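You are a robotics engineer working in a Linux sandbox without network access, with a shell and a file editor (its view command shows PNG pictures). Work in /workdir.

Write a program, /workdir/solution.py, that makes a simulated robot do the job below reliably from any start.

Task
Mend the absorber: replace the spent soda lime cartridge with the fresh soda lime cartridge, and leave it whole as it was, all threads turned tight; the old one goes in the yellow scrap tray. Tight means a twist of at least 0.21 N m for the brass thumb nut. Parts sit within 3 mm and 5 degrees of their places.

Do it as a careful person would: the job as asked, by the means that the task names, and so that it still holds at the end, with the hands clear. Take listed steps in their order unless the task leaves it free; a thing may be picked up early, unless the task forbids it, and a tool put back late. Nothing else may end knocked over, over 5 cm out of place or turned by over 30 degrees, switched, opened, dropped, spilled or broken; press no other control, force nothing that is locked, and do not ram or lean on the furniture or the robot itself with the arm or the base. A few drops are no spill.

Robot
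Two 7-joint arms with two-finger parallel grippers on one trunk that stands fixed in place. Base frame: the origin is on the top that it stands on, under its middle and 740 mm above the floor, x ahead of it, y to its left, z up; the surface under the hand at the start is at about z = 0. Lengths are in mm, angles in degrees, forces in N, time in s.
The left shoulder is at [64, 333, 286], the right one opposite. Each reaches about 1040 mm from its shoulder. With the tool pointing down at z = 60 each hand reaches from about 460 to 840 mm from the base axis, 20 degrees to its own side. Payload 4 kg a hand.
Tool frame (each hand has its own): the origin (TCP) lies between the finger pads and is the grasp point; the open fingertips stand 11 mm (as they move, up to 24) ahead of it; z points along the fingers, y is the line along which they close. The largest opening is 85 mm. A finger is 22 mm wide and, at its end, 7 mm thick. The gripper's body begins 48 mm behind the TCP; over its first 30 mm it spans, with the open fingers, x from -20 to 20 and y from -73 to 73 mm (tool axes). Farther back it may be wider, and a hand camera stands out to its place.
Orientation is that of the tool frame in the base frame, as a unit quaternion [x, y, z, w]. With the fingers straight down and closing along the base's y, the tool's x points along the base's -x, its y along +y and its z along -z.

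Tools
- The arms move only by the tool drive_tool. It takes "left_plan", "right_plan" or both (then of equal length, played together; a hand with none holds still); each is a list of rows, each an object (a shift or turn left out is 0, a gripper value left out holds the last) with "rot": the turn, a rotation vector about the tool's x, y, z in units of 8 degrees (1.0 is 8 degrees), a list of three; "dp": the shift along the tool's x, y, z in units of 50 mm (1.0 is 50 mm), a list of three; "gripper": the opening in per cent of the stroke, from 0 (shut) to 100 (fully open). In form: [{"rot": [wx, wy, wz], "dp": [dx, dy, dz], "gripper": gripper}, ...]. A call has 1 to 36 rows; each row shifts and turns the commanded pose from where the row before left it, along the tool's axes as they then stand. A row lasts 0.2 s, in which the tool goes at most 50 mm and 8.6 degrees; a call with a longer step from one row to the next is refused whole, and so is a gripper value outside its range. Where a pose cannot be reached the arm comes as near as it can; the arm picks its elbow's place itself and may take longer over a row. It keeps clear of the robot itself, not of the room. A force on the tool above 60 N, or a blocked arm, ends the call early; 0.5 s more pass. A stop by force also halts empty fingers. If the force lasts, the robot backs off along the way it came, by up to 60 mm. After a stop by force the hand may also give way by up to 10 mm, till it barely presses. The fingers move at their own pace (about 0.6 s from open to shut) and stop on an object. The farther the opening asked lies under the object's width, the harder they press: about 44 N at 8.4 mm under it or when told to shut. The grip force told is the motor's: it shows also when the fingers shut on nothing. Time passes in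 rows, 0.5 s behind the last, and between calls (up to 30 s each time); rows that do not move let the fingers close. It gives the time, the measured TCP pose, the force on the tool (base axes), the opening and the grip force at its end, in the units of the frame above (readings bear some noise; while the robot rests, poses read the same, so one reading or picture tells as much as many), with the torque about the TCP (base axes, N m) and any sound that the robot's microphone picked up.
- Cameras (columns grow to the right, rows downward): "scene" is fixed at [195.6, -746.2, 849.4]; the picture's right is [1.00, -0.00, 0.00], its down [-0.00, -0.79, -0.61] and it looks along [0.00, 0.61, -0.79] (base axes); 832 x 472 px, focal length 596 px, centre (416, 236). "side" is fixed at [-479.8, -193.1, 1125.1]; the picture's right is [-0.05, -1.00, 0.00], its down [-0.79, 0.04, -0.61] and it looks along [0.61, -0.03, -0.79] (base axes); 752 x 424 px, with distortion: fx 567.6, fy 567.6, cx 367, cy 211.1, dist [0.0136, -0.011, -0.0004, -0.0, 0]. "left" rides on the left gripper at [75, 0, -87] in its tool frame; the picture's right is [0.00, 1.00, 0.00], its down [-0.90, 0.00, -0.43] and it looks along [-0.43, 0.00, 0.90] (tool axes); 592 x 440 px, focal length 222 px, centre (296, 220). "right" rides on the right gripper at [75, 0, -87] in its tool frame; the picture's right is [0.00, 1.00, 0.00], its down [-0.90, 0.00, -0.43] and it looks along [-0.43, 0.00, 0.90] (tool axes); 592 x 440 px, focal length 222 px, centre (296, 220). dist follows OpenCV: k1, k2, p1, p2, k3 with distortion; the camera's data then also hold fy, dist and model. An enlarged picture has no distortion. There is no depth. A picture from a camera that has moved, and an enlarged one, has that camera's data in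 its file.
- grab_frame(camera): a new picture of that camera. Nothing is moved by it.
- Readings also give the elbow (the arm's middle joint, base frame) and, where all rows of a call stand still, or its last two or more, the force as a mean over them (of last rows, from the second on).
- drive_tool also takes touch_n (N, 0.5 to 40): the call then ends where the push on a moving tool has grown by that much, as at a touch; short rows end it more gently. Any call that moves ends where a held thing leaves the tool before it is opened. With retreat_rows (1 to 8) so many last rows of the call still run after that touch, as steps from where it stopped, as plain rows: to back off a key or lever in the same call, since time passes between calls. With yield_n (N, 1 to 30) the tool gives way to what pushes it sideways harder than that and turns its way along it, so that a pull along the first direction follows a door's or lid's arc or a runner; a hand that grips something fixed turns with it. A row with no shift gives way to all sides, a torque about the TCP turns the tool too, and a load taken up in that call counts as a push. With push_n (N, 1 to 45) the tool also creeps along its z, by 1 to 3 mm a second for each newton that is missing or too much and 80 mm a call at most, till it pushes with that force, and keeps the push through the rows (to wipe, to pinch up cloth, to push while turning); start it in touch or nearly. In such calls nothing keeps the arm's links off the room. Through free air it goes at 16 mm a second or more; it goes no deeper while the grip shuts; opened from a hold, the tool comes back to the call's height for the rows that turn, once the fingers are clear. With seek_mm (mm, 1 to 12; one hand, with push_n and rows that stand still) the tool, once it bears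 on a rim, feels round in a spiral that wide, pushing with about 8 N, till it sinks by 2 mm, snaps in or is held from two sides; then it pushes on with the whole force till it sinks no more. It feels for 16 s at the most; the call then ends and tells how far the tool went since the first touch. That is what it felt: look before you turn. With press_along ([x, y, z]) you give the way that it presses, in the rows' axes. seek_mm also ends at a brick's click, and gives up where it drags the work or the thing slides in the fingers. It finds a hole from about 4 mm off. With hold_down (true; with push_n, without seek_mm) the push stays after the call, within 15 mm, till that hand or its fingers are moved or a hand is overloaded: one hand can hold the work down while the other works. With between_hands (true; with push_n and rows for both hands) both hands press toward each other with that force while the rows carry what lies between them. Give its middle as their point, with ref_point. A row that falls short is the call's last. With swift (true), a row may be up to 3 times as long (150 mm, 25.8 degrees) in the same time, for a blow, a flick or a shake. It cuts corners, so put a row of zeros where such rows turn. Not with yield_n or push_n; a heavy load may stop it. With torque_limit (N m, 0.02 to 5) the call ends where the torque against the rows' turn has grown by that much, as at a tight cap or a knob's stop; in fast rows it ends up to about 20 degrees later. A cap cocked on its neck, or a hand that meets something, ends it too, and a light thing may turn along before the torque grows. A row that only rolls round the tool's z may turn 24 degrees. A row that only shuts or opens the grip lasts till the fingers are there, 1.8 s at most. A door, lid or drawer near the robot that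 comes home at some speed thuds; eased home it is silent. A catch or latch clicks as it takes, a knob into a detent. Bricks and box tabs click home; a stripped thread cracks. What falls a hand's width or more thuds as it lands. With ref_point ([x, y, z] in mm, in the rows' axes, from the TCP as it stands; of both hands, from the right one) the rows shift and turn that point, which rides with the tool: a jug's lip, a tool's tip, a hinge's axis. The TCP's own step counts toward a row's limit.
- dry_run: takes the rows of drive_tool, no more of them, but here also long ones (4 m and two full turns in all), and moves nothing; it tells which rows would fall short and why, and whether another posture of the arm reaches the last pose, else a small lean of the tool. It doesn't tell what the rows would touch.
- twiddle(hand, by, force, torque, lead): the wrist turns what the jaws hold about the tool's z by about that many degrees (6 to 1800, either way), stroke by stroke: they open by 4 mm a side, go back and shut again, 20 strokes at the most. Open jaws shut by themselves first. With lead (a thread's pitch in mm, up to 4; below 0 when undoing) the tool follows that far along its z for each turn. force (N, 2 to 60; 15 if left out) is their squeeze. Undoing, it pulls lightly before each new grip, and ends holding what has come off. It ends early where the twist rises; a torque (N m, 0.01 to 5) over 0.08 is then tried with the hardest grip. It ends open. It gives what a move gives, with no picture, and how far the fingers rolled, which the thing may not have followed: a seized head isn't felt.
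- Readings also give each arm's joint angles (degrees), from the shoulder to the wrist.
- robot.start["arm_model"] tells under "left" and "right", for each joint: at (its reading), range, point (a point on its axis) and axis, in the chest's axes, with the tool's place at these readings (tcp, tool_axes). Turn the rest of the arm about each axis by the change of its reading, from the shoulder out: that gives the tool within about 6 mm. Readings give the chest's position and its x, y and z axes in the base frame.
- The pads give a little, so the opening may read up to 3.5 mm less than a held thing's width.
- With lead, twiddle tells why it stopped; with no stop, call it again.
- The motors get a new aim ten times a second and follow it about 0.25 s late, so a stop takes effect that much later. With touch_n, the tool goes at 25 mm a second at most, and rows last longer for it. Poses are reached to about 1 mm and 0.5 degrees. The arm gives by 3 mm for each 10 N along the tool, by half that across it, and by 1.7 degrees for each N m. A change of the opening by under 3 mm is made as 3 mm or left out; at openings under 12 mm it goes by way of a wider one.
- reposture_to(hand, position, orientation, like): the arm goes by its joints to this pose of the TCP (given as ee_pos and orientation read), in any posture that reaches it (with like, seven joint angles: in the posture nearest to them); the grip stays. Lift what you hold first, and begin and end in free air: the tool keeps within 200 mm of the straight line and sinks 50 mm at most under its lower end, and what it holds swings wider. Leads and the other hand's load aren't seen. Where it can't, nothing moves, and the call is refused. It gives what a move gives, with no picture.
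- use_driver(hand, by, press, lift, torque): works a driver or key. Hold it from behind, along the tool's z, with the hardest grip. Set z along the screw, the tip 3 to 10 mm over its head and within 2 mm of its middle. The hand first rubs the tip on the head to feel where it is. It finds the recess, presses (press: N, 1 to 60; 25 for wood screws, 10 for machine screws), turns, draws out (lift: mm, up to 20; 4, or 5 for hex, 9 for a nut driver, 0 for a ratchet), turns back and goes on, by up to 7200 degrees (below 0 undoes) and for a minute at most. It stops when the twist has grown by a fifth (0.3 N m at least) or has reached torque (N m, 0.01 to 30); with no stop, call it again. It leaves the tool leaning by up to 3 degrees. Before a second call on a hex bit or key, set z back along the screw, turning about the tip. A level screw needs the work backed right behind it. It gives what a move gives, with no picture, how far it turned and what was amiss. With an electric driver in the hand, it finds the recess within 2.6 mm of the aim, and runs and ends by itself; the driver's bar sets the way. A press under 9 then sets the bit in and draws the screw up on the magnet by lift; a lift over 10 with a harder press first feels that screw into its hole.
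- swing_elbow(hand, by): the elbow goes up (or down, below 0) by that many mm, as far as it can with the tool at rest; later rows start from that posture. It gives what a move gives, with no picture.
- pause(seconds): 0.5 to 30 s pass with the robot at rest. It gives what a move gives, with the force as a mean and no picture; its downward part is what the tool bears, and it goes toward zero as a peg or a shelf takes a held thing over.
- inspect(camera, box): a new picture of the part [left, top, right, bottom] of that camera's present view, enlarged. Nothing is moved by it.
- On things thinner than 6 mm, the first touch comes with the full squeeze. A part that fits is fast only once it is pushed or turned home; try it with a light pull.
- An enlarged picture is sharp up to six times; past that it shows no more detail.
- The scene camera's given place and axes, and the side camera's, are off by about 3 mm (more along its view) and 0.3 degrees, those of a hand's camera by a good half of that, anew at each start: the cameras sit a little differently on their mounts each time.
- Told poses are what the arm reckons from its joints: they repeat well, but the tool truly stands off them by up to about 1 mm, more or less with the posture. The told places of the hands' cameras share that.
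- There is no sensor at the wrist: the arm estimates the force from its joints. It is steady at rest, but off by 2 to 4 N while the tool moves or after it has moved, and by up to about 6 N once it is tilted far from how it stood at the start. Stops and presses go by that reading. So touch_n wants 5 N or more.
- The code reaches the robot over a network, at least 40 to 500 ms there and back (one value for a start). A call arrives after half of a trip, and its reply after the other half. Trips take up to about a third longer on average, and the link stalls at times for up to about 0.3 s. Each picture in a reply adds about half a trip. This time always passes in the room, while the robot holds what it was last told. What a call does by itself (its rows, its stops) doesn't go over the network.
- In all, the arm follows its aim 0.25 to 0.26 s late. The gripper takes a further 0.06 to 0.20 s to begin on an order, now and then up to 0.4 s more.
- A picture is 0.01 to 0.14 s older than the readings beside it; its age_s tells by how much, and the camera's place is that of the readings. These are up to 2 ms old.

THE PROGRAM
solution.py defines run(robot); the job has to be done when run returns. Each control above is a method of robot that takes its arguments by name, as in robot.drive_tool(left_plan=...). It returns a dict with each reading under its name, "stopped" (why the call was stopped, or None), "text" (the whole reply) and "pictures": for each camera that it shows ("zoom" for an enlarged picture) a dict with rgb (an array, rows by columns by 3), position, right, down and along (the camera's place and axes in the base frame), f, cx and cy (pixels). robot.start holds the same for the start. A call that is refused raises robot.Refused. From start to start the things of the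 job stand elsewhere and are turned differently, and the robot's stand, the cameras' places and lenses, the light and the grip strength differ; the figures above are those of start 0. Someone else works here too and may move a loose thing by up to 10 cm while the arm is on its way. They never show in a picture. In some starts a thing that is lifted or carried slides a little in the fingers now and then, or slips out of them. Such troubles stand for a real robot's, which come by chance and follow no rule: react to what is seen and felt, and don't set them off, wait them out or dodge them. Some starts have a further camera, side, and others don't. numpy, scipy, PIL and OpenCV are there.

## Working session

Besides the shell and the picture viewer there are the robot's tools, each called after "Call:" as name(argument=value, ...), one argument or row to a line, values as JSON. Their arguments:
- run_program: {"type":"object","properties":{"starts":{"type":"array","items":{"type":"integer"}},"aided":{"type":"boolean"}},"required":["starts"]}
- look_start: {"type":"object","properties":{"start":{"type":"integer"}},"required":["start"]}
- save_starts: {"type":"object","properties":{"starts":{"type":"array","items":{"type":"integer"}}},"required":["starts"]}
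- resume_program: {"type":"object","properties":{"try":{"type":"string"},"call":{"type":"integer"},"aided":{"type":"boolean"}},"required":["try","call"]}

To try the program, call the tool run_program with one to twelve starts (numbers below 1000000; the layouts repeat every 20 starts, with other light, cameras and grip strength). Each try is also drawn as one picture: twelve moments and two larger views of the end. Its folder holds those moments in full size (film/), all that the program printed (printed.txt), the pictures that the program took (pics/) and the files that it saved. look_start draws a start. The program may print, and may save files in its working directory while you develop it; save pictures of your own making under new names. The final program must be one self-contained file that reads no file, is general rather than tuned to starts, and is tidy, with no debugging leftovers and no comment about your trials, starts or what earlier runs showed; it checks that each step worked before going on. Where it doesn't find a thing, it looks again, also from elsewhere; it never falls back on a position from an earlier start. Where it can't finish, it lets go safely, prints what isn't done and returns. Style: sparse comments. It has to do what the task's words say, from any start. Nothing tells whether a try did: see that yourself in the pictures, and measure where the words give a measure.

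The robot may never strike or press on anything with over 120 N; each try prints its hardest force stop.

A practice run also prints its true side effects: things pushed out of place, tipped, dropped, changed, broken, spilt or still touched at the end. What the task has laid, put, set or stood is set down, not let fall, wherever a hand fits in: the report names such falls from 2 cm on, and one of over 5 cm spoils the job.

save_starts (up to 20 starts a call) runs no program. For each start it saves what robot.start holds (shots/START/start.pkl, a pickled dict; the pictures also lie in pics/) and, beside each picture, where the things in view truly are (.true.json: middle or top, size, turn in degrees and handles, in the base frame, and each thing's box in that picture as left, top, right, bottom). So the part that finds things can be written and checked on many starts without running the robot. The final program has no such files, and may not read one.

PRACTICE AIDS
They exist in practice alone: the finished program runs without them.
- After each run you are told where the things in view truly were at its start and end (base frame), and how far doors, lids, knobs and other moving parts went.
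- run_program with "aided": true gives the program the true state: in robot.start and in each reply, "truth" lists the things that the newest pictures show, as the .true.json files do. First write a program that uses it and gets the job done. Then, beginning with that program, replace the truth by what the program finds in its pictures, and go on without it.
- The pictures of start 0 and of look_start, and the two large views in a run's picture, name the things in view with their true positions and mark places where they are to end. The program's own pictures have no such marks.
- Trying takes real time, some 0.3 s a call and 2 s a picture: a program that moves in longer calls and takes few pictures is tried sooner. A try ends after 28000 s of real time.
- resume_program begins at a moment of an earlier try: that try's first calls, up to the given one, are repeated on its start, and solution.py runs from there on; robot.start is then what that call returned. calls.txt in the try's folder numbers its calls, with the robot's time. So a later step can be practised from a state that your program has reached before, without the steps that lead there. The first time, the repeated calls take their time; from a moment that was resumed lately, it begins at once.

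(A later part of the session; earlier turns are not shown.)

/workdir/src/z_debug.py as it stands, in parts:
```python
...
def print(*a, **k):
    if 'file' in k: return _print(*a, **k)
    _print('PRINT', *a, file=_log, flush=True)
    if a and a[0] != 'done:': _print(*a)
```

```bash
cd /workdir; f=runs/010_start14/log.txt; n=$(grep -n "> take fresh" $f | head -1 | cut -d: -f1); tail -n +$n $f | grep -v "inspect\|TEXT t:" | awk '!/n1[67] g/' | cut -c1-215 | sed 's/  */ /g; s/ cpu[0-9.]*//' | sed -n '1,150p' | grep -v "^#.* g\[\] -> .* q3 -\?[0-9]* $"
```

```text
> take fresh cartridge [116.7 120.8 52.0 -75.0 -12.0]
#155 t363 drive l n15 g[76] -> [116.4 122.1 110.1 -74.9 -11.7] w76.2 F[-0.9 1.4 0.5] Mz-0.17 q3 -23 
 S31 fresh cartridge v1 score 0.74 [117.2 121.7 0.0] yaw0.0 lean0.0 true [117.0, 122.0] z0.0 yaw-176.0 tilt0
#158 t367 drive l n10 g[] {'touch_n': 9} -> [117.3 121.4 51.2 -75.0 -12.0] w76.2 F[ 1.1 0.1 -0.5] Mz0.00 q3 -17 
 S32 fresh cartridge v1 score 0.74 [116.8 122.6 0.0] yaw0.0 lean0.0 true [117.0, 122.0] z0.0 yaw-176.0 tilt0
#161 t370 drive l n1 g[47] -> [117.3 122.9 51.5 -75.0 -11.9] w55.5 F[ 1.4 0.3 -0.2] Mz0.03 q3 -17 
#162 t371 drive l n5 g[] {'touch_n': 35} -> [117.1 122.7 76.4 -75.0 -11.9] w55.5 F[ 0.8 -0.6 -1.7] Mz-0.04 q3 -20 
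> put table[ 81.6 -155.3 0.0] [ 81.6 -155.3 52.0 -14.9 -12.0]
> aim_load table[ 81.6 -155.3 0.0]
 S33 fresh cartridge v1 score 0.77 [ 82.0 -155.4 24.6] yaw60.0 lean0.0 true [82.0, -155.0] z25.0 yaw-116.0 tilt0
 S34 fresh cartridge v1 score 0.76 [ 81.8 -155.4 24.6] yaw60.0 lean0.2 true [82.0, -155.0] z25.0 yaw-116.0 tilt0
 = [ 81.3 -155.3 51.6 -15.0 -11.8]
> lower [ 81.3 -155.3 51.6 -15.0 -11.8] 0.0
#167 t380 drive l n5 g[] {'touch_n': 9} -> [ 81.6 -155.5 66.4 -14.9 -11.6] w55.5 F[-1.0 0.6 1.0] Mz-0.07 q3 -15 stopped in row 5 (left hand): the force on the tool changed by as much
 = 14.797043474671469
! put: the fresh cartridge does not go down
PRINT fresh cartridge: the fresh cartridge does not go down
> recover fresh cartridge
#168 t381 drive l n6 g[] {'touch_n': 30} -> [ 81.3 -155.0 92.4 -14.9 -11.6] w55.5 F[ 1.2 0.0 -2.1] Mz-0.07 q3 -15 
> put seat[171.6 -83.3 30.0] [171.6 -83.3 82.0 -29.9 -11.6]
> aim_load seat[171.6 -83.3 30.0]
 S35 fresh cartridge v1 score 0.74 [171.9 -83.8 146.2] yaw44.7 lean0.0 true [172.0, -84.0] z146.0 yaw-131.0 tilt0
 S36 fresh cartridge v1 score 0.74 [171.8 -83.8 146.3] yaw44.7 lean0.2 true [172.0, -84.0] z146.0 yaw-131.0 tilt0
 = [171.5 -82.8 81.9 -30.2 -11.9]
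> lower [171.5 -82.8 81.9 -30.2 -11.9] 8
#172 t390 drive l n21 g[] {'touch_n': 9} -> [171.7 -83.4 94.6 -30.1 -11.8] w55.5 F[ 1.2 0.1 -1.1] Mz-0.05 q3 -17 
#174 t393 drive l n14 g[] {'touch_n': 6} -> [171.3 -83.0 85.1 -30.1 -11.8] w55.5 F[ 0.8 -0.1 -2.2] Mz-0.04 q3 -17 stopped in row 10 (left hand): the force on the tool changed by as muc
#175 t395 drive l n7 g[] {'touch_n': 6} -> [171.3 -83.0 84.8 -30.5 -11.9] w55.5 F[0.8 0.3 0.7] Mz0.00 q3 -17 stopped in row 4 (left hand): the force on the tool changed by as much
 = 2.9100631498675256
#176 t404 drive l n2 g[] {'push_n': 20, 'seek_mm': 3} -> [170.8 -81.2 81.6 -30.8 -11.3] w55.5 F[0.3 0.3 1.1] Mz-0.07 q3 -17 stopped in row 2 (left hand): it sank and bears again, or is held from
#177 t405 drive l n1 g[76] -> [170.7 -81.2 81.6 -30.8 -11.3] w76.2 F[0.3 0.4 0.8] Mz-0.07 q3 -17 
 S37 fresh cartridge v1 score 0.69 [170.9 -81.6 29.7] yaw0.0 lean0.0 true [171.0, -82.0] z30.0 yaw-132.0 tilt1
PRINT done: seat the fresh cartridge
> take seal ring [ 208.3 -246.3 22.5 -45.0 0.0]
#180 t411 drive l n11 g[72] -> [ 208.5 -246.8 53.9 -45.2 -0.4] w72.5 F[ 1.0 -0.7 0.4] Mz-0.10 q3 -14 
 S38 seal ring v1 score 0.97 [ 208.0 -246.1 0.0] yaw0.0 lean0.0 true [208.0, -246.0] z0.0 yaw-30.0 tilt0
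#183 t413 drive l n5 g[] {'touch_n': 9} -> [ 208.0 -245.8 21.8 -45.0 -0.4] w72.5 F[1.1 0.5 0.7] Mz-0.06 q3 -14 
 S39 seal ring v1 score 0.95 [ 208.0 -246.1 0.0] yaw0.0 lean0.0 true [208.0, -246.0] z0.0 yaw-30.0 tilt0
#185 t415 drive l n1 g[52] -> [ 208.4 -245.6 21.9 -45.0 -0.4] w55.5 F[1.1 0.2 0.9] Mz-0.08 q3 -14 
#186 t416 drive l n5 g[] {'touch_n': 35} -> [ 208.8 -245.2 46.4 -45.0 -0.4] w55.5 F[ 1.8 -0.3 -0.2] Mz-0.16 q3 -14 
> put seat[171.6 -83.3 90.0] [171.6 -83.3 112.5 -44.9 0.0]
> aim_load seat[171.6 -83.3 90.0]
 S40 seal ring v1 score 0.88 [170.8 -83.2 146.0] yaw0.0 lean0.0 true [171.0, -83.0] z146.0 yaw-30.0 tilt0
 S41 seal ring v1 score 0.88 [170.9 -83.2 146.1] yaw0.0 lean0.1 true [171.0, -83.0] z146.0 yaw-30.0 tilt0
 = [171.8 -83.0 112.4 -45.0 0.0]
> lower [171.8 -83.0 112.4 -45.0 0.0] 8
#190 t423 drive l n9 g[] {'touch_n': 9} -> [171.9 -82.8 124.6 -45.0 -0.1] w55.5 F[-0.1 0.1 -0.6] Mz-0.07 q3 -17 
#191 t426 drive l n14 g[] {'touch_n': 6} -> [172.1 -82.5 111.8 -45.0 0.0] w55.1 F[0.1 1.1 0.8] Mz-0.11 q3 -17 stopped in row 14 (left hand): the force on the tool changed by as muc
 = -0.5744930460558635
#192 t428 drive l n4 g[] {'push_n': 15} -> [172.0 -83.3 109.9 -44.8 0.2] w55.1 F[-0.4 5.2 15.1] Mz0.01 q3 -17 
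#193 t429 drive l n1 g[72] -> [171.9 -83.3 109.8 -44.8 0.3] w72.5 F[0.4 0.8 0.1] Mz-0.16 q3 -17 
 S42 seal ring v1 score 0.84 [171.2 -82.9 89.7] yaw0.0 lean0.0 true [172.0, -83.0] z90.0 yaw-32.0 tilt0
PRINT done: put the seal ring back
> take clamp lid [ 387.4 -173.1 38.5 -45.2 0.0]
#196 t434 drive l n10 g[44] -> [ 387.4 -173.9 70.1 -45.5 0.0] w44.4 F[0.8 0.0 0.6] Mz-0.14 q3 -14 
 S43 clamp lid v1 score 0.82 [ 387.5 -173.1 0.0] yaw134.9 lean0.0 true [388.0, -173.0] z0.0 yaw-45.0 tilt0
#199 t437 drive l n5 g[] {'touch_n': 9} -> [ 387.4 -172.8 38.1 -45.0 -0.1] w44.4 F[-0.1 0.0 0.9] Mz-0.08 q3 -14 
 S44 clamp lid v1 score 0.77 [ 387.5 -173.0 0.0] yaw134.9 lean0.0 true [388.0, -173.0] z0.0 yaw-45.0 tilt0
#201 t438 drive l n1 g[14] -> [ 387.6 -173.0 38.7 -45.0 0.0] w24.1 F[ 0.3 -0.2 1.4] Mz-0.10 q3 -14 
#202 t440 drive l n5 g[] {'touch_n': 35} -> [ 387.1 -173.1 63.4 -45.0 0.0] w24.1 F[ 1.4 -0.2 -1.4] Mz-0.19 q3 -14 
> put seat[171.6 -83.3 102.0] [171.6 -83.3 140.5 -44.9 0.0]
> aim_load seat[171.6 -83.3 102.0]
 S45 clamp lid v1 score 0.71 [172.1 -83.5 146.4] yaw134.9 lean0.0 true [172.0, -83.0] z146.0 yaw-45.0 tilt0
 S46 clamp lid v1 score 0.71 [171.6 -83.1 145.9] yaw135.0 lean0.1 true [172.0, -83.0] z146.0 yaw-45.0 tilt0
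 = [171.0 -82.9 140.1 -45.0 -0.1]
> lower [171.0 -82.9 140.1 -45.0 -0.1] 32.0
#206 t446 drive l n2 g[] {'touch_n': 9} -> [170.9 -83.0 176.5 -45.1 -0.1] w24.1 F[ 0.2 -0.5 -0.9] Mz-0.04 q3 -18 
#207 t452 drive l n32 g[] {'touch_n': 6} -> [171.0 -82.9 140.8 -45.1 -0.1] w24.1 F[0.7 0.8 0.8] Mz-0.11 q3 -17 stopped in row 31 (left hand): the force on the tool changed by as muc
 = 0.6904653782170556
#208 t454 drive l n4 g[] {'push_n': 15} -> [171.1 -83.0 140.7 -45.1 0.0] w24.1 F[-0.4 4.5 14.1] Mz-0.01 q3 -17 
#209 t456 drive l n1 g[44] -> [171.0 -82.9 140.7 -45.2 0.0] w44.0 F[ 0.1 0.3 -0.3] Mz-0.04 q3 -17 
 S47 clamp lid v1 score 0.58 [171.1 -83.5 102.5] yaw134.8 lean0.0 true [171.0, -83.0] z102.0 yaw-45.0 tilt0
PRINT done: put the lid back
> take thumb nut [ 99.6 -173.1 27.0 -75.0 0.0]
#212 t460 drive l n8 g[44] -> [ 98.3 -173.0 57.3 -75.0 0.0] w44.0 F[-0.3 0.3 -0.6] Mz-0.13 q3 -21 
#213 t462 swing l n0 g[] {'by': 19.83} -> [ 98.5 -173.2 57.8 -75.0 0.1] w44.0 F[-0.3 0.7 -0.8] Mz-0.10 q3 -13 
 S48 thumb nut v1 score 0.87 [ 99.5 -173.2 0.0] yaw0.0 lean0.0 true [100.0, -173.0] z0.0 yaw-144.0 tilt0
#216 t464 drive l n5 g[] {'touch_n': 9} -> [ 99.3 -173.2 26.1 -75.1 -0.2] w44.0 F[ 0.7 0.7 -0.5] Mz-0.09 q3 -12 
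 S49 thumb nut v1 score 0.80 [ 99.6 -173.0 0.0] yaw0.0 lean0.0 true [100.0, -173.0] z0.0 yaw-144.0 tilt0
#218 t466 drive l n1 g[20] -> [ 99.4 -173.3 26.4 -75.1 -0.1] w27.8 F[ 0.7 0.4 -0.4] Mz-0.04 q3 -12 
#219 t467 drive l n5 g[] {'touch_n': 35} -> [ 99.7 -173.4 51.4 -75.1 -0.2] w27.8 F[-0.6 -0.2 -1.3] Mz-0.14 q3 -13 
> put seat[133.4 -45.1 120.0] [133.4 -45.1 147.0 -74.9 0.0]
> aim_load seat[133.4 -45.1 120.0]
 S50 thumb nut v1 score 0.81 [133.3 -44.1 145.7] yaw-0.0 lean0.0 true [133.0, -44.0] z146.0 yaw-144.0 tilt1
 S51 thumb nut v1 score 0.82 [133.7 -45.5 147.0] yaw0.0 lean2.3 true [133.0, -44.0] z146.0 yaw-144.0 tilt1
 = [133.5 -45.5 147.0 -75.1 0.0]
> lower [133.5 -45.5 147.0 -75.1 0.0] 14.0
#223 t472 drive l n2 g[] {'touch_n': 9} -> [133.5 -45.4 164.5 -75.1 -0.1] w27.8 F[ 0.8 -1.0 -1.3] Mz-0.15 q3 -15 
#224 t475 drive l n18 g[] {'touch_n': 6} -> [133.7 -45.0 146.3 -75.1 -0.1] w27.8 F[1.1 0.8 0.1] Mz-0.01 q3 -15 stopped in row 15 (left hand): the force on the tool changed by as muc
 = -0.6714223194233284
#225 t477 drive l n1 g[44] -> [133.7 -46.0 146.1 -75.1 -0.1] w44.4 F[1.5 0.5 0.0] Mz-0.08 q3 -15 
 S52 thumb nut v1 score 0.83 [133.3 -44.2 119.1] yaw0.0 lean0.0 true [134.0, -45.0] z120.0 yaw-145.0 tilt0
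> screw thumb nut
#228 t479 drive l n1 g[44] -> [133.4 -44.7 176.0 -78.8 0.3] w44.4 F[ 1.6 0.4 -0.5] Mz0.00 q3 -17 
 S53 thumb nut v1 score 0.84 [133.4 -44.3 119.3] yaw0.0 lean0.0 true [134.0, -45.0] z120.0 yaw-145.0 tilt0
#231 t482 drive l n5 g[] {'touch_n': 9} -> [133.9 -44.7 145.9 -78.8 0.2] w44.4 F[ 1.0 -0.6 -0.5] Mz-0.06 q3 -16 
 S54 thumb nut v1 score 0.80 [133.4 -44.3 119.2] yaw0.0 lean0.0 true [134.0, -45.0] z120.0 yaw-145.0 tilt0
#233 t485 drive l n10 g[37] -> [133.6 -44.3 146.0 21.0 0.2] w37.7 F[-0.8 0.7 -0.8] Mz-0.19 q3 8 
#249 t560 drive l n15 g[37] -> [133.4 -44.3 142.8 -12.1 0.3] w36.6 F[ 0.6 -0.1 -0.6] Mz-0.04 q3 0 
#250 t625 twidd l n0 g[] {'by': 1080, 'lead': 1.0, 'force': 20, 'torque': 0.36} -> [ 133.6 -44.5 139.7 -303.0 -0.7] w41.4 F[-0.6 -0.8 0.2] Mz-0.18 q3 -79 
#251 t630 drive l n24 g[37] -> [133.8 -44.8 141.0 -11.8 0.4] w37.7 F[-0.5 0.4 2.1] Mz-0.18 q3 -4 
#252 t666 twidd l n0 g[] {'by': 1080, 'lead': 1.0, 'force': 20, 'torque': 0.32} -> [ 134.1 -44.3 140.7 -177.4 -0.5] w41.1 F[ 0.5 -0.9 1.0] Mz-0.06 q3 -49 the twist at the wrist rose to the torque asked for
 S55 thumb nut v1 score 0.72 [132.8 -45.3 112.8] yaw0.0 lean0.0 true [134.0, -45.0] z112.0 yaw109.0 tilt0
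PRINT done: tighten the first nut
> take thumb nut [ 151.9 -229.1 27.0 -0.0 0.0]
#255 t670 swing l n0 g[] {'by': 33.66} -> [ 134.1 -44.4 175.4 -177.4 -0.5] w41.1 F[ 0.1 -0.3 0.3] Mz-0.18 q3 -24 
#256 t672 drive l n8 g[44] -> [ 141.7 -109.0 169.9 -115.3 -0.3] w44.4 F[-0.2 0.6 0.9] Mz-0.08 q3 -9 
#257 t674 drive l n9 g[44] -> [ 149.0 -180.7 162.8 -46.1 -0.3] w44.4 F[-0.2 1.0 0.8] Mz-0.11 q3 9 
#258 t677 drive l n9 g[44] -> [ 151.5 -229.3 57.1 -0.0 -0.1] w44.4 F[0.1 1.4 0.9] Mz-0.05 q3 19 
 S56 thumb nut v1 score 0.87 [ 152.1 -228.8 0.0] yaw0.0 lean0.0 true [152.0, -229.0] z0.0 yaw-173.0 tilt0
#261 t680 drive l n5 g[] {'touch_n': 9} -> [ 152.0 -228.0 26.8 -0.1 -0.1] w44.4 F[-0.6 0.6 1.7] Mz-0.21 q3 18 
 S57 thumb nut v1 score 0.84 [ 152.1 -229.1 0.0] yaw0.0 lean0.0 true [152.0, -229.0] z0.0 yaw-173.0 tilt0
#264 t682 drive l n1 g[20] -> [ 151.9 -229.1 26.8 -0.1 -0.1] w27.8 F[-0.6 0.6 2.0] Mz-0.20 q3 18 
#265 t684 drive l n5 g[] {'touch_n': 35} -> [ 151.6 -228.6 52.1 -0.1 -0.1] w27.8 F[-1.0 0.1 0.1] Mz-0.16 q3 18 
> put seat[ 209.8 -121.4 120.0] [ 209.8 -121.4 147.0 -44.9 0.0]
> aim_load seat[ 209.8 -121.4 120.0]
 S58 thumb nut v1 score 0.80 [ 209.2 -120.1 143.7] yaw-44.9 lean0.0 true [210.0, -121.0] z146.0 yaw143.0 tilt0
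 S59 thumb nut v1 score 0.82 [ 210.5 -121.4 145.5] yaw-44.9 lean2.4 true [210.0, -121.0] z146.0 yaw143.0 tilt0
 = [ 210.3 -122.3 149.4 -45.0 0.5]
> lower [ 210.3 -122.3 149.4 -45.0 0.5] 14.0
#269 t688 drive l n2 g[] {'touch_n': 9} -> [ 210.1 -122.2 167.5 -44.9 0.7] w27.8 F[ 0.6 -0.1 -0.6] Mz-0.14 q3 10 
#270 t691 drive l n18 g[] {'touch_n': 6} -> [ 209.9 -121.6 158.7 -44.8 0.7] w27.8 F[0.2 0.5 0.2] Mz-0.11 q3 10 stopped in row 9 (left hand): the force on the tool changed by as much
#271 t692 drive l n12 g[] {'touch_n': 6} -> [ 210.0 -121.8 158.9 -44.9 0.7] w27.8 F[0.6 0.3 0.5] Mz-0.13 q3 10 stopped in row 3 (left hand): the force on the tool changed by as much
```

View /workdir/runs/010_start14/film.png

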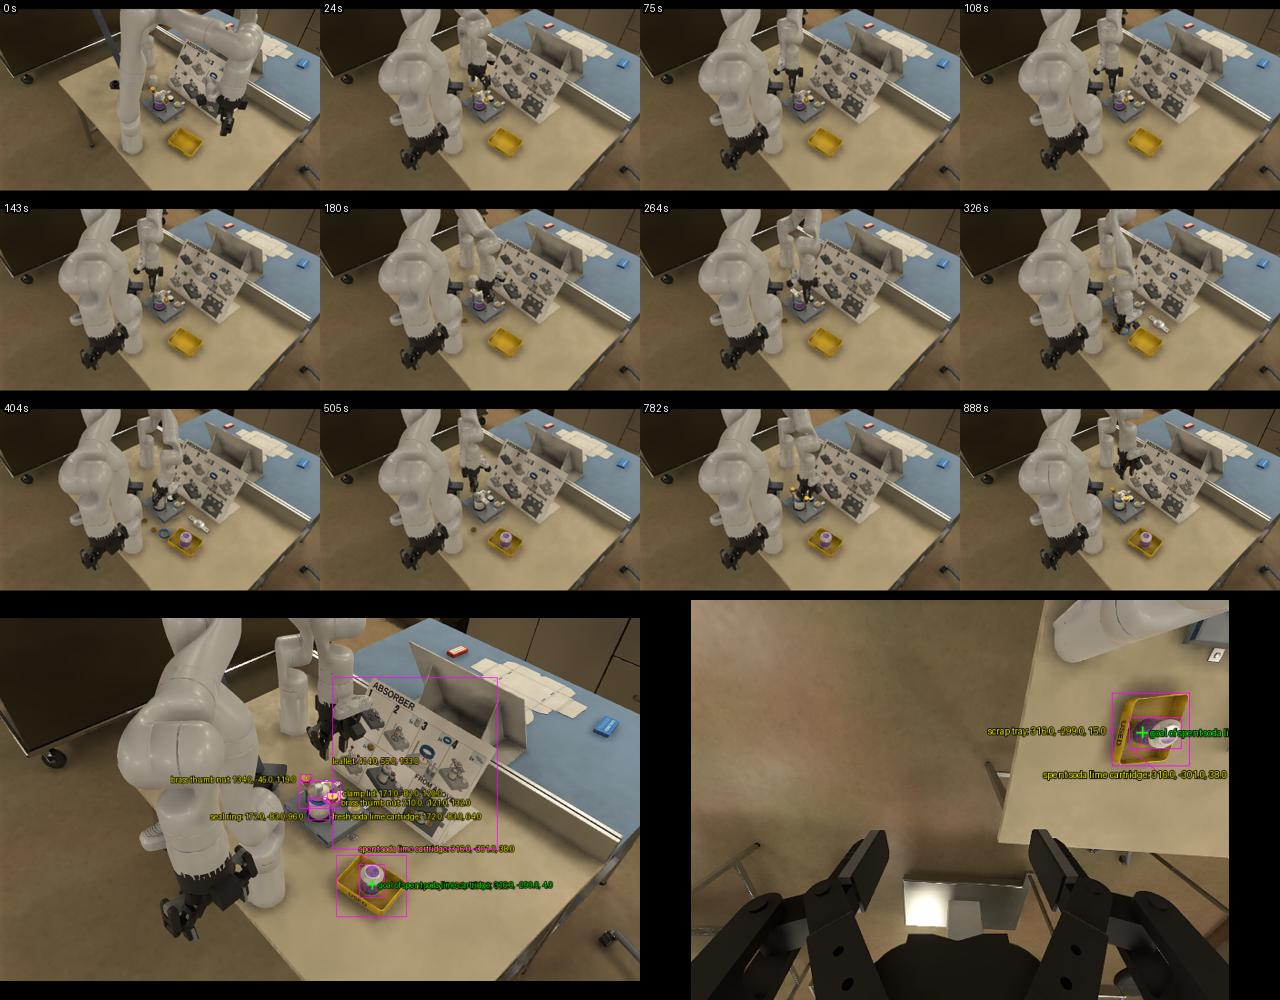

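```bash
cd /workdir && cat > lg.sh <<'EOF'
#!/bin/bash
# lg.sh RUN FROM TO : log lines between calls
awk -v a=$2 -v b=$3 '/^#/{n=substr($1,2)+0} n>=a && n<=b' runs/$1/log.txt | grep -v "inspect\|TEXT t:" | sed 's/  */ /g; s/ cpu[0-9.]*//; s/\[ /[/g; s/ drive//; s/ g\[\]//; s/stopped in row \([0-9]*\) (.* hand): /R\1 /; s/the force on the tool changed.*/touch/; s/ q3 -\?[0-9]*//; s/ lean0.0//; s/ yaw0.0//; '"s/'//g" | cut -c1-${4:-150}
EOF
chmod +x lg.sh; ./lg.sh 010_start14 233 254; for r in 5 17; do echo; grep -n "^!\|twidd" runs/010_start$r/log.txt | cut -c1-140 | head -12; done; grep -B1 "^! " runs/010_start17/log.txt | grep "^#" | cut -c1-5 | tr '\n' ' '
```

```text
#233 t485 l n10 g[37] -> [133.6 -44.3 146.0 21.0 0.2] w37.7 F[-0.8 0.7 -0.8] Mz-0.19 
#234 t490 l n16 g[21] {torque_limit: 0.35} -> [134.0 -44.4 145.6 -178.9 0.2] w27.4 F[0.6 -1.6 -0.5] Mz-0.17 
#235 t495 l n17 g[37] -> [133.7 -44.5 146.8 21.0 -0.0] w37.4 F[0.8 -0.4 -0.8] Mz-0.22 
#236 t500 l n16 g[21] {torque_limit: 0.35} -> [133.5 -44.6 146.3 -179.0 -0.1] w27.8 F[0.6 0.0 -0.2] Mz-0.10 
#237 t505 l n17 g[37] -> [133.7 -44.8 146.0 21.3 -0.0] w36.6 F[-0.8 0.6 0.2] Mz-0.16 
#238 t510 l n16 g[21] {torque_limit: 0.35} -> [133.5 -44.5 145.3 -178.6 0.1] w28.1 F[0.3 0.3 -0.1] Mz0.09 
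#239 t514 l n17 g[37] -> [133.2 -44.5 145.4 21.3 -0.0] w36.6 F[-0.8 -0.4 0.8] Mz-0.13 
#240 t520 l n16 g[21] {torque_limit: 0.35} -> [133.9 -44.5 144.8 -179.0 -0.0] w27.4 F[0.4 -0.9 0.7] Mz-0.08 
#241 t524 l n17 g[37] -> [133.5 -44.2 145.5 21.3 0.0] w37.7 F[0.6 -0.4 0.5] Mz-0.07 
#242 t529 l n16 g[21] {torque_limit: 0.35} -> [133.6 -44.3 144.3 -178.7 -0.1] w27.8 F[0.0 -1.1 -2.7] Mz-0.08 
#243 t534 l n17 g[37] -> [133.3 -44.0 144.5 21.2 -0.1] w38.1 F[0.0 1.0 0.2] Mz-0.10 
#244 t539 l n16 g[21] {torque_limit: 0.35} -> [133.7 -44.4 144.0 -179.0 -0.1] w28.1 F[-1.0 -0.6 0.8] Mz-0.15 
#245 t544 l n17 g[37] -> [133.4 -44.3 143.8 21.4 -0.3] w36.6 F[-0.2 0.7 1.3] Mz-0.07 
#246 t548 l n16 g[21] {torque_limit: 0.35} -> [133.8 -44.4 143.1 -178.6 -0.1] w27.4 F[0.2 0.2 0.6] Mz-0.12 
#247 t552 l n17 g[37] -> [133.7 -44.0 143.9 21.0 -0.2] w37.7 F[-0.1 -0.2 -0.2] Mz-0.06 
#248 t556 l n16 g[21] {torque_limit: 0.35} -> [134.1 -44.4 143.4 -178.7 0.3] w27.8 F[-0.1 1.1 1.3] Mz-0.14 
#249 t560 l n15 g[37] -> [133.4 -44.3 142.8 -12.1 0.3] w36.6 F[0.6 -0.1 -0.6] Mz-0.04 
#250 t625 twidd l n0 {by: 1080, lead: 1.0, force: 20, torque: 0.36} -> [133.6 -44.5 139.7 -303.0 -0.7] w41.4 F[-0.6 -0.8 0.2] Mz-0.18 
#251 t630 l n24 g[37] -> [133.8 -44.8 141.0 -11.8 0.4] w37.7 F[-0.5 0.4 2.1] Mz-0.18 
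#252 t666 twidd l n0 {by: 1080, lead: 1.0, force: 20, torque: 0.32} -> [134.1 -44.3 140.7 -177.4 -0.5] w41.1 F[0.5 -0.9 1.0] Mz-0.06 the twist at the 
#253 t667 l n4 -> [134.1 -44.6 175.7 -177.4 -0.5] w41.1 F[0.1 -1.4 0.4] Mz-0.16 
 S55 thumb nut v1 score 0.72 [132.8 -45.3 112.8] true [134.0, -45.0] z112.0 yaw109.0 tilt0
PRINT done: tighten the first nut
> take thumb nut [151.9 -229.1 27.0 -0.0 0.0]

61:! unscrew: the fingers missed the nut
62:! take: the fingers missed the nut
131:! unscrew: the fingers missed the nut
132:! take: the fingers missed the nut
473:#311 t712 twidd l n0 g[] {'by': 1080, 'lead': 1.0, 'force': 20, 'torque': 0.36} -> [ 169.1  -80.7  140.5 -288.6   -0.7] w41.1 F[ 0.5 -0.
476:#313 t783 twidd l n0 g[] {'by': 1080, 'lead': 1.0, 'force': 20, 'torque': 0.32} -> [ 168.8  -80.1  137.6 -288.7   -0.1] w41.1 F[0.7 0.1 
479:#315 t806 twidd l n0 g[] {'by': 1080, 'lead': 1.0, 'force': 20, 'torque': 0.28} -> [170.2 -80.8 141.3 -23.1  -0.0] w42.2 F[0.5 0.3 1.1] 
484:! screw: the nut is not down on the lid
526:! unscrew: the fingers missed the nut
527:! take: the fingers missed the nut
629:#423 t1159 twidd l n0 g[] {'by': 1080, 'lead': 1.0, 'force': 20, 'torque': 0.36} -> [ 169.2  -80.0  141.8 -288.6   -0.2] w41.5 F[0.4 0.3
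632:#425 t1228 twidd l n0 g[] {'by': 1080, 'lead': 1.0, 'force': 20, 'torque': 0.32} -> [ 169.1  -79.7  137.8 -288.6    0.6] w41.1 F[0.2 0.0

60:! unscrew: the fingers missed the nut
61:! take: the fingers missed the nut
151:! unscrew: the fingers missed the nut
152:! take: the fingers missed the nut
377:! put: stopped in row 3 (left hand): the held thing left the tool; the commanded pose is now the measured one
459:#298 t725 twidd l n0 g[] {'by': 1080, 'lead': 1.0, 'force': 20, 'torque': 0.36} -> [ 263.2 -125.9  144.9 -269.2   -0.5] w42.0 F[-0.1 -0.
462:#300 t795 twidd l n0 g[] {'by': 1080, 'lead': 1.0, 'force': 20, 'torque': 0.32} -> [ 263.0 -126.1  140.2 -269.2   -0.7] w41.6 F[ 1.1 -0.
465:#302 t864 twidd l n0 g[] {'by': 1080, 'lead': 1.0, 'force': 20, 'torque': 0.28} -> [ 263.9 -125.7  139.7 -194.3   -0.9] w41.6 F[ 0.8 -0.
503:! put: the thumb nut is not where it was put
524:! take: the thumb nut did not come up
566:! take: the thumb nut is not where it was
#44 t #111  #249  #336  
```

```bash
cd /workdir && ./lg.sh 010_start17 36 58; echo ......; ./lg.sh 010_start17 243 262; echo .....; ./lg.sh 010_start17 278 304; grep -A1 twidd runs/010_start17/log.txt | grep TEXT | cut -c1-60; grep "left the tool" runs/010_start17/log.txt | head -1 | cut -c1-300
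```

```text
#36 t82 l n16 g[20] -> [261.0 -126.8 142.1 34.1 -0.5] w27.6 F[-4.2 -6.7 -3.4] Mz0.13 
#37 t86 l n17 g[37] -> [264.9 -122.8 142.3 -166.2 -0.5] w37.6 F[0.0 -0.3 -0.8] Mz0.19 
#38 t90 l n16 g[20] -> [260.5 -126.9 141.8 34.0 -0.3] w27.6 F[-5.5 -6.7 -2.5] Mz-0.15 
#39 t95 l n17 g[37] -> [268.7 -120.4 143.5 -165.7 -0.6] w37.6 F[0.3 0.0 -1.1] Mz-0.05 
#40 t99 l n16 g[20] -> [257.6 -129.1 144.1 33.5 -0.6] w26.8 F[-12.0 -11.7 -1.7] Mz0.04 
#41 t104 l n17 g[37] -> [273.4 -117.8 143.3 -165.6 -0.9] w37.6 F[-1.9 -4.5 -1.6] Mz-0.04 
#42 t108 l n16 g[20] -> [253.7 -131.2 142.8 32.9 -1.1] w27.6 F[-24.6 -25.7 -1.5] Mz-0.13 
#43 t112 l n17 g[37] -> [283.4 -108.7 145.2 -164.2 -2.0] w37.2 F[0.7 0.0 -3.4] Mz0.11 
#44 t116 l n16 g[20] -> [283.0 -109.4 144.8 35.9 2.2] w20.4 F[0.2 0.7 0.1] Mz-0.10 
! unscrew: the fingers missed the nut
! take: the fingers missed the nut
PRINT thumb nut: the fingers missed the nut
> recover thumb nut
#45 t118 l n1 g[44] -> [283.2 -109.2 144.7 35.9 2.2] w44.5 F[0.3 0.6 0.3] Mz-0.11 
#46 t120 l n6 {touch_n: 30} -> [283.2 -109.1 173.4 35.9 2.5] w44.5 F[3.1 1.2 -2.8] Mz-0.24 
 S7 thumb nut v1 score 0.79 [261.8 -126.0 114.9] true [263.0, -126.0] z117.0 yaw0.0 tilt0
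> take thumb nut [261.8 -126.0 141.9 -135.0 0.0]
> unscrew thumb nut
#48 t123 l n9 g[44] -> [269.3 -120.2 172.2 -29.8 1.1] w44.5 F[-0.8 -0.3 -2.9] Mz0.12 
#49 t124 l n5 g[44] -> [262.6 -125.6 171.9 -66.3 0.3] w44.5 F[1.0 1.5 0.0] Mz0.19 
 S8 thumb nut v1 score 0.89 [263.2 -124.4 115.4] true [263.0, -126.0] z117.0 yaw0.0 tilt0
#51 t126 l n1 -> [263.3 -124.2 164.0 -66.1 0.2] w44.5 F[0.4 2.6 -1.5] Mz0.12 
#52 t127 l n5 {touch_n: 9} -> [263.9 -123.9 142.2 -66.1 0.3] w44.5 F[-0.8 0.3 -2.5] Mz0.37 
#53 t128 l n1 -> [263.1 -124.6 142.1 -66.1 -0.2] w44.5 F[0.0 0.0 -3.4] Mz0.19 
 S9 thumb nut v1 score 0.87 [263.4 -124.6 116.3] true [263.0, -126.0] z117.0 yaw0.0 tilt0
#55 t131 l n10 g[37] -> [263.5 -124.5 143.5 -166.0 -0.0] w37.2 F[1.8 1.1 -1.9] Mz0.12 
#56 t135 l n16 g[20] -> [262.2 -126.0 143.8 34.0 -0.2] w27.2 F[-0.4 -2.6 -1.6] Mz0.00 
#57 t140 l n17 g[37] -> [264.1 -124.4 143.3 -166.2 -0.0] w37.2 F[0.4 -1.0 -2.6] Mz0.06 
#58 t144 l n16 g[20] -> [261.9 -126.1 143.7 34.0 -0.1] w27.6 F[-4.1 -1.5 -1.4] Mz0.22 
......
 S47 clamp lid v1 score 0.77 [352.5 1.0 0.0] yaw6.1 true [353.0, 0.0] z0.0 yaw6.0 tilt0
#244 t575 l n1 -> [352.3 0.4 62.9 6.3 -0.1] w44.9 F[0.6 -0.2 -1.7] Mz0.05 
#245 t576 l n5 {touch_n: 9} -> [352.9 1.0 38.2 6.3 -0.5] w44.9 F[1.1 -0.3 -0.7] Mz0.26 
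 S48 clamp lid v1 score 0.76 [352.3 0.9 0.0] yaw6.2 true [353.0, 0.0] z0.0 yaw6.0 tilt0
#247 t578 l n1 g[14] -> [353.3 0.6 38.8 5.7 -0.5] w24.1 F[1.8 -0.5 0.9] Mz0.15 
#248 t579 l n5 {touch_n: 35} -> [353.4 0.2 63.6 5.7 -0.3] w24.1 F[0.5 0.5 -3.1] Mz-0.03 
> put seat[263.2 -179.0 102.0] [263.2 -179.0 140.5 -89.9 0.0]
#249 t581 l n16 -> [353.1 0.1 156.6 5.8 -0.4] w13.7 F[0.0 -0.2 -2.2] Mz-0.06 R3 the held thing left the tool; the comman
! put: R3 the held thing left the tool; the commanded pose is now the measured one
PRINT clamp lid: R3 the held thing left the tool; the commanded pose is now the measured one
> recover clamp lid
#250 t582 l n1 g[44] -> [353.2 0.0 156.5 5.8 -0.4] w44.9 F[0.0 0.1 -2.2] Mz-0.02 
#251 t583 l n1 {touch_n: 30} -> [353.2 0.0 156.4 5.8 -0.4] w44.9 F[0.1 0.1 -2.2] Mz-0.03 
 S49 clamp lid v1 score -0.01 [352.6 -5.2 118.9] yaw-0.1 true [353.0, -4.0] z0.0 yaw5.0 tilt0
> hunt clamp lid
#253 t584 l n2 g[85] -> [352.1 0.7 200.8 11.4 -0.0] w84.8 F[1.0 0.1 -1.9] Mz-0.01 
 S50 clamp lid v1 score 0.75 [353.7 -3.1 0.0] yaw5.6 true [353.0, -4.0] z0.0 yaw5.0 tilt0
> take clamp lid [353.7 -3.1 38.5 5.6 0.0]
#255 t595 l n4 g[44] -> [353.7 -2.7 69.8 5.5 0.1] w44.9 F[0.8 1.1 -2.0] Mz0.08 
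 S51 clamp lid v1 score 0.77 [352.1 -2.8 0.0] yaw5.3 true [353.0, -4.0] z0.0 yaw5.0 tilt0
#257 t596 l n1 -> [352.3 -2.3 62.3 5.6 0.1] w44.9 F[1.3 0.6 -0.8] Mz0.16 
#258 t598 l n5 {touch_n: 9} -> [351.9 -2.0 38.2 5.6 0.1] w44.9 F[0.3 0.4 0.3] Mz0.17 
#259 t598 l n1 -> [352.9 -3.5 38.7 5.2 -0.1] w44.9 F[0.4 -0.2 -0.9] Mz0.07 
#260 t599 l n1 -> [351.8 -2.6 38.0 5.2 -0.1] w44.9 F[0.4 0.3 -0.7] Mz0.11 
 S52 clamp lid v1 score 0.77 [352.3 -3.0 0.0] yaw5.3 true [353.0, -4.0] z0.0 yaw5.0 tilt0
#262 t601 l n1 g[14] -> [352.0 -3.1 38.5 5.2 -0.1] w24.1 F[0.6 0.1 -0.4] Mz0.03 
.....
 S57 thumb nut v1 score 0.82 [157.0 -124.3 0.0] true [156.0, -125.0] z0.0 yaw-31.0 tilt0
#279 t630 l n1 g[20] -> [156.9 -123.6 27.1 -149.9 0.1] w27.9 F[1.6 0.8 -1.1] Mz0.16 
#280 t632 l n5 {touch_n: 35} -> [157.1 -123.8 52.2 -149.9 0.3] w27.9 F[0.5 -0.6 -1.1] Mz-0.03 
> put seat[263.1 -125.0 120.0] [263.1 -125.0 147.0 -104.9 0.0]
#281 t633 swing l n0 {by: 17.13} -> [157.0 -123.6 51.9 -149.9 0.3] w27.9 F[0.8 -0.1 -0.3] Mz-0.01 
#282 t636 l n10 -> [263.3 -125.5 173.2 -105.1 0.2] w27.9 F[0.0 0.1 -0.9] Mz-0.02 
> aim_load seat[263.1 -125.0 120.0]
 S58 thumb nut v1 score 0.82 [264.0 -125.0 145.2] yaw44.8 true [263.0, -127.0] z146.0 yaw14.0 tilt0
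 S59 thumb nut v1 score 0.83 [263.6 -126.3 146.4] yaw44.7 lean2.1 true [263.0, -127.0] z146.0 yaw14.0 tilt0
 = [262.5 -125.6 148.0 -105.1 0.2]
#284 t637 l n1 -> [262.4 -126.1 175.0 -105.2 0.1] w27.9 F[0.6 0.6 -1.8] Mz-0.09 
> lower [262.5 -125.6 148.0 -105.1 0.2] 14.0
#285 t638 l n2 {touch_n: 9} -> [262.2 -125.6 166.6 -105.2 0.1] w27.9 F[1.1 0.1 -2.9] Mz0.15 
#286 t642 l n19 {touch_n: 6} -> [263.1 -125.0 146.9 -105.2 0.1] w27.9 F[1.9 0.5 -0.9] Mz0.29 R19 touch
 = -1.0570739318513631
#287 t644 l n1 g[44] -> [262.4 -125.4 147.0 -105.2 0.1] w43.9 F[1.0 -0.2 -2.0] Mz0.24 
#288 t645 l n3 -> [261.8 -126.2 177.7 -105.1 -0.0] w43.9 F[2.0 -1.7 -3.2] Mz-0.14 
 S60 thumb nut v1 score 0.83 [263.7 -124.7 119.2] true [263.0, -126.0] z120.0 yaw14.0 tilt0
> screw thumb nut
#290 t647 l n6 g[44] -> [263.1 -125.4 176.7 -65.8 0.1] w43.9 F[0.7 -0.9 -1.4] Mz-0.05 
 S61 thumb nut v1 score 0.82 [263.2 -124.2 118.8] true [263.0, -126.0] z120.0 yaw14.0 tilt0
#292 t648 l n1 -> [263.1 -124.3 167.9 -66.0 0.1] w43.9 F[2.7 0.5 -2.0] Mz0.22 
#293 t650 l n5 {touch_n: 9} -> [263.3 -124.5 145.5 -66.0 0.1] w43.9 F[1.4 -1.1 -1.6] Mz0.23 
 S62 thumb nut v1 score 0.81 [263.3 -124.3 119.2] true [263.0, -126.0] z120.0 yaw14.0 tilt0
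#295 t653 l n10 g[37] -> [262.8 -124.1 145.7 34.1 -0.1] w38.0 F[0.5 0.2 -2.2] Mz-0.12 
#296 t658 l n16 g[21] {torque_limit: 0.35} -> [263.0 -125.3 146.7 -101.0 0.4] w27.2 F[1.5 -2.0 -0.4] Mz0.10 R12 the torque grew by the amount asked; t
#297 t661 l n10 g[37] -> [262.6 -124.5 146.2 0.9 0.0] w37.6 F[2.1 0.7 -0.9] Mz0.12 
#298 t725 twidd l n0 {by: 1080, lead: 1.0, force: 20, torque: 0.36} -> [263.2 -125.9 144.9 -269.2 -0.5] w42.0 F[-0.1 -0.4 -1.4] Mz0.04 
#299 t731 l n22 g[37] -> [262.7 -124.6 140.8 0.6 0.1] w38.0 F[1.5 0.3 -1.2] Mz0.28 
#300 t795 twidd l n0 {by: 1080, lead: 1.0, force: 20, torque: 0.32} -> [263.0 -126.1 140.2 -269.2 -0.7] w41.6 F[1.1 -0.4 -2.3] Mz-0.06 
#301 t800 l n22 g[37] -> [263.0 -124.1 141.0 0.7 0.3] w37.6 F[1.9 1.8 -1.7] Mz-0.01 
#302 t864 twidd l n0 {by: 1080, lead: 1.0, force: 20, torque: 0.28} -> [263.9 -125.7 139.7 -194.3 -0.9] w41.6 F[0.8 -0.3 -1.8] Mz0.04 the twist at the
#303 t865 l n4 -> [263.9 -125.6 174.7 -194.3 -0.9] w41.6 F[1.3 1.0 -3.5] Mz-0.02 
 S63 thumb nut v1 score 0.75 [262.0 -124.7 114.1] true [263.0, -126.0] z112.0 yaw10.0 tilt0
PRINT done: tighten the first nut
> take thumb nut [156.2 -197.5 27.0 -195.0 0.0]
   TEXT t: 725.3 | left_ee_pos: [263.2, -125.9, 144.9] | lef
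   TEXT t: 795.1 | left_ee_pos: [263.0, -126.1, 140.2] | lef
   TEXT t: 863.6 | left_ee_pos: [263.9, -125.7, 139.7] | lef
#249 t581 drive l n16 g[]  -> [353.1   0.1 156.6   5.8  -0.4] w13.7 F[ 0.0 -0.2 -2.2] Mz-0.06 q3 21 stopped in row 3 (left hand): the held thing left the tool; the comman
```

```bash
cd /workdir && ls runs; grep -i "twiddle\|twist" runs/007_start14/printed.txt | cut -c1-260 | head -8; grep -i "nut" runs/007_start14/printed.txt | tail -5 | cut -c1-260; python3 - <<'EOF'
import re
for l in open('/workdir/runs/010_start14/log.txt'):
    if 'TEXT' in l and 'left_ee_pos' in l: t=l
print(t[-200:])
EOF
./lg.sh 010_start11 183 200
```

```text
002_start9
003_start10
003_start18
004_start9
005_start9
006_start18
006_start38
006_start9
007_start1
007_start14
007_start16
007_start21
007_start34
007_start36
008_start11
008_start14
008_start17
008_start5
009_start11
009_start14
010_start11
010_start14
010_start17
010_start5
twiddle 0.35 t=581.6 pose=[ 133.6  -44.4  141.1 -143.2   -0.6] w=41.1 gf=0.0 F=[-0.9 -0.5 -0.8] Mz=-0.07 q3=-49.1 hardest press of base, trunk or arm so far: 104 N | stops so far: 2 | fingers rolled: 655.0 | strokes: 6 | stopped: the twist at the wrist rose to
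twiddle 0.3 t=706.4 pose=[ 209.8 -120.9  143.1 -194.6   -0.5] w=41.1 gf=0.0 F=[0.  0.6 1.8] Mz=-0.1 q3=-56.9 hardest press of base, trunk or arm so far: 104 N | stops so far: 2 | fingers rolled: 352.0 | strokes: 4 | stopped: the twist at the wrist rose to the 
twiddle 0.4 t=718.0 pose=[ 210.3 -120.9  143.2 -196.1   -0.5] w=41.1 gf=0.1 F=[0.1 0.9 1.9] Mz=-0.18 q3=-57.1 hardest press of base, trunk or arm so far: 104 N | stops so far: 2 | fingers rolled: 1.0 | strokes: 2 | stopped: the twist at the wrist rose to the t
twiddle 0.5 t=733.9 pose=[ 210.3 -120.8  143.2 -197.2   -0.1] w=41.4 gf=0.1 F=[1.2 0.2 1.3] Mz=-0.04 q3=-56.3 hardest press of base, trunk or arm so far: 104 N | stops so far: 2 | fingers rolled: 58.0 | strokes: 2 | stopped: the twist at the wrist rose to the 
twiddle 0.7 t=801.8 pose=[ 209.7 -120.4  143.3 -195.6    0.3] w=41.1 gf=0.1 F=[0.5 0.  0.7] Mz=-0.11 q3=-50.4 hardest press of base, trunk or arm so far: 104 N | stops so far: 2 | fingers rolled: 720.0 | strokes: 5
twiddle 1 t=867.7 pose=[ 210.7 -120.8  144.3 -194.6    0.3] w=41.1 gf=0.0 F=[ 0.4 -0.1  1.3] Mz=-0.04 q3=-48.9 hardest press of base, trunk or arm so far: 104 N | stops so far: 2 | fingers rolled: 720.0 | strokes: 5
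     nut_tight [([134.0, -45.0, 121.0], -125.0, 0), ([210.0, -121.0, 121.0], -178.0, 0)]
     nut_tight [([134.0, -45.0, 121.0], -125.0, 0), ([210.0, -121.0, 121.0], -178.0, 0)]
     nut_tight [([134.0, -45.0, 121.0], -125.0, 0), ([210.0, -121.0, 121.0], -178.0, 0)]
     nut_tight [([134.0, -45.0, 121.0], -125.0, 0), ([210.0, -121.0, 121.0], -178.0, 0)]
     nut_tight [([134.0, -45.0, 121.0], -125.0, 0), ([210.0, -121.0, 121.0], -178.0, 0)]
ip_force: 25.1 | left_joint angles: [70.7, 30.9, -1.7, 96.0, 1.9, 51.7, -28.7] | left_elbow: [135.9, 128.0, 646.9] | right_ee_pos: [59.9, -630.3, 399.5] | right_orientation: [0.342, 0.94, 0.0, 0.001]

#183 t427 r n14 -> [163.0 236.5 76.7 179.8 24.0] w56.1 F[1.8 0.4 -0.7] Mz0.27 
#184 t428 swing r n0 {by: 22.22} -> [162.9 236.3 76.7 179.8 24.0] w56.1 F[0.8 -0.9 -1.7] Mz0.13 
> aim_load table[163.1 235.9 0.0]
 S33 fresh cartridge v1 score 0.75 [162.5 236.8 25.0] yaw45.0 true [162.0, 236.0] z25.0 yaw86.0 tilt0
 S34 fresh cartridge v1 score 0.76 [161.3 236.8 25.5] yaw45.0 lean1.1 true [162.0, 236.0] z25.0 yaw86.0 tilt0
 = [163.5 235.5 51.7 179.8 24.0]
#186 t430 r n1 -> [163.0 236.2 76.6 179.8 24.0] w56.1 F[0.7 -0.9 -1.7] Mz0.13 
> lower [163.5 235.5 51.7 179.8 24.0] 0.0
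#187 t431 r n5 {touch_n: 9} -> [164.0 236.5 63.5 179.6 23.8] w56.1 F[0.5 -1.3 0.7] Mz0.17 R5 touch
 = 11.751556271609992
! put: the fresh cartridge does not go down
PRINT fresh cartridge: the fresh cartridge does not go down
> recover fresh cartridge
#188 t433 r n6 {touch_n: 30} -> [163.2 235.6 92.0 179.6 23.9] w56.1 F[1.4 0.3 -3.8] Mz0.39 
> put table[163.1 235.9 0.0] [163.1 235.9 52.0 179.5 23.9]
#189 t434 r n1 -> [162.9 235.5 77.2 179.6 23.9] w56.1 F[0.3 -0.4 -2.5] Mz0.26 
> aim_load table[163.1 235.9 0.0]
 S35 fresh cartridge v1 score 0.75 [162.4 235.8 25.4] yaw45.0 true [162.0, 235.0] z25.0 yaw86.0 tilt1
 S36 fresh cartridge v1 score 0.75 [167.9 235.8 25.3] yaw45.2 lean6.2 true [162.0, 235.0] z25.0 yaw86.0 tilt1
 = [163.5 235.2 51.7 179.6 23.9]
#191 t436 r n1 -> [163.7 234.5 75.9 179.6 23.9] w56.1 F[0.4 0.4 -1.9] Mz0.23 
> lower [163.5 235.2 51.7 179.6 23.9] 0.0
#192 t437 r n5 {touch_n: 9} -> [163.2 234.5 63.6 179.6 24.0] w56.1 F[1.3 -2.0 0.8] Mz0.32 R5 touch
 = 11.852944373117772
! put: the fresh cartridge does not go down
PRINT fresh cartridge: the fresh cartridge does not go down
> recover fresh cartridge
#193 t439 r n6 {touch_n: 30} -> [163.5 235.0 92.1 179.5 24.0] w56.1 F[0.5 -0.9 -4.1] Mz0.22 
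> put table[163.1 235.9 0.0] [163.1 235.9 52.0 179.4 24.0]
#194 t440 r n1 -> [162.9 236.1 77.4 179.5 24.0] w55.7 F[0.0 -1.5 -1.8] Mz0.25 
> aim_load table[163.1 235.9 0.0]
 S37 fresh cartridge v1 score 0.75 [162.7 236.5 25.1] yaw45.0 true [162.0, 236.0] z25.0 yaw86.0 tilt0
 S38 fresh cartridge v1 score 0.76 [168.9 236.4 24.8] yaw45.2 lean6.9 true [162.0, 236.0] z25.0 yaw86.0 tilt0
 = [163.2 235.7 52.3 179.5 24.0]
#196 t441 r n1 -> [163.0 236.3 77.0 179.6 24.0] w55.7 F[0.3 -1.1 -1.1] Mz0.27 
> lower [163.2 235.7 52.3 179.5 24.0] 0.0
#197 t443 r n5 {touch_n: 9} -> [162.9 236.0 63.8 179.7 23.9] w56.1 F[1.4 -1.7 0.2] Mz0.23 R5 touch
 = 11.534269295400705
! put: the fresh cartridge does not go down
PRINT fresh cartridge: the fresh cartridge does not go down
> recover fresh cartridge
#198 t445 r n6 {touch_n: 30} -> [163.8 235.7 92.3 179.7 23.9] w56.1 F[1.6 -0.5 -3.2] Mz0.18 
> put table[163.1 235.9 0.0] [163.1 235.9 52.0 179.5 23.9]
#199 t446 r n1 -> [162.7 235.7 75.8 179.7 24.0] w56.1 F[2.0 0.0 -1.1] Mz0.24 
> aim_load table[163.1 235.9 0.0]
 S39 fresh cartridge v1 score 0.75 [162.1 235.8 24.2] yaw45.0 true [162.0, 236.0] z24.0 yaw86.0 tilt1
 S40 fresh cartridge v1 score 0.76 [167.5 235.8 23.9] yaw45.1 lean6.1 true [162.0, 236.0] z24.0 yaw86.0 tilt1
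 = [163.7 235.8 51.6 179.7 24.0]
```

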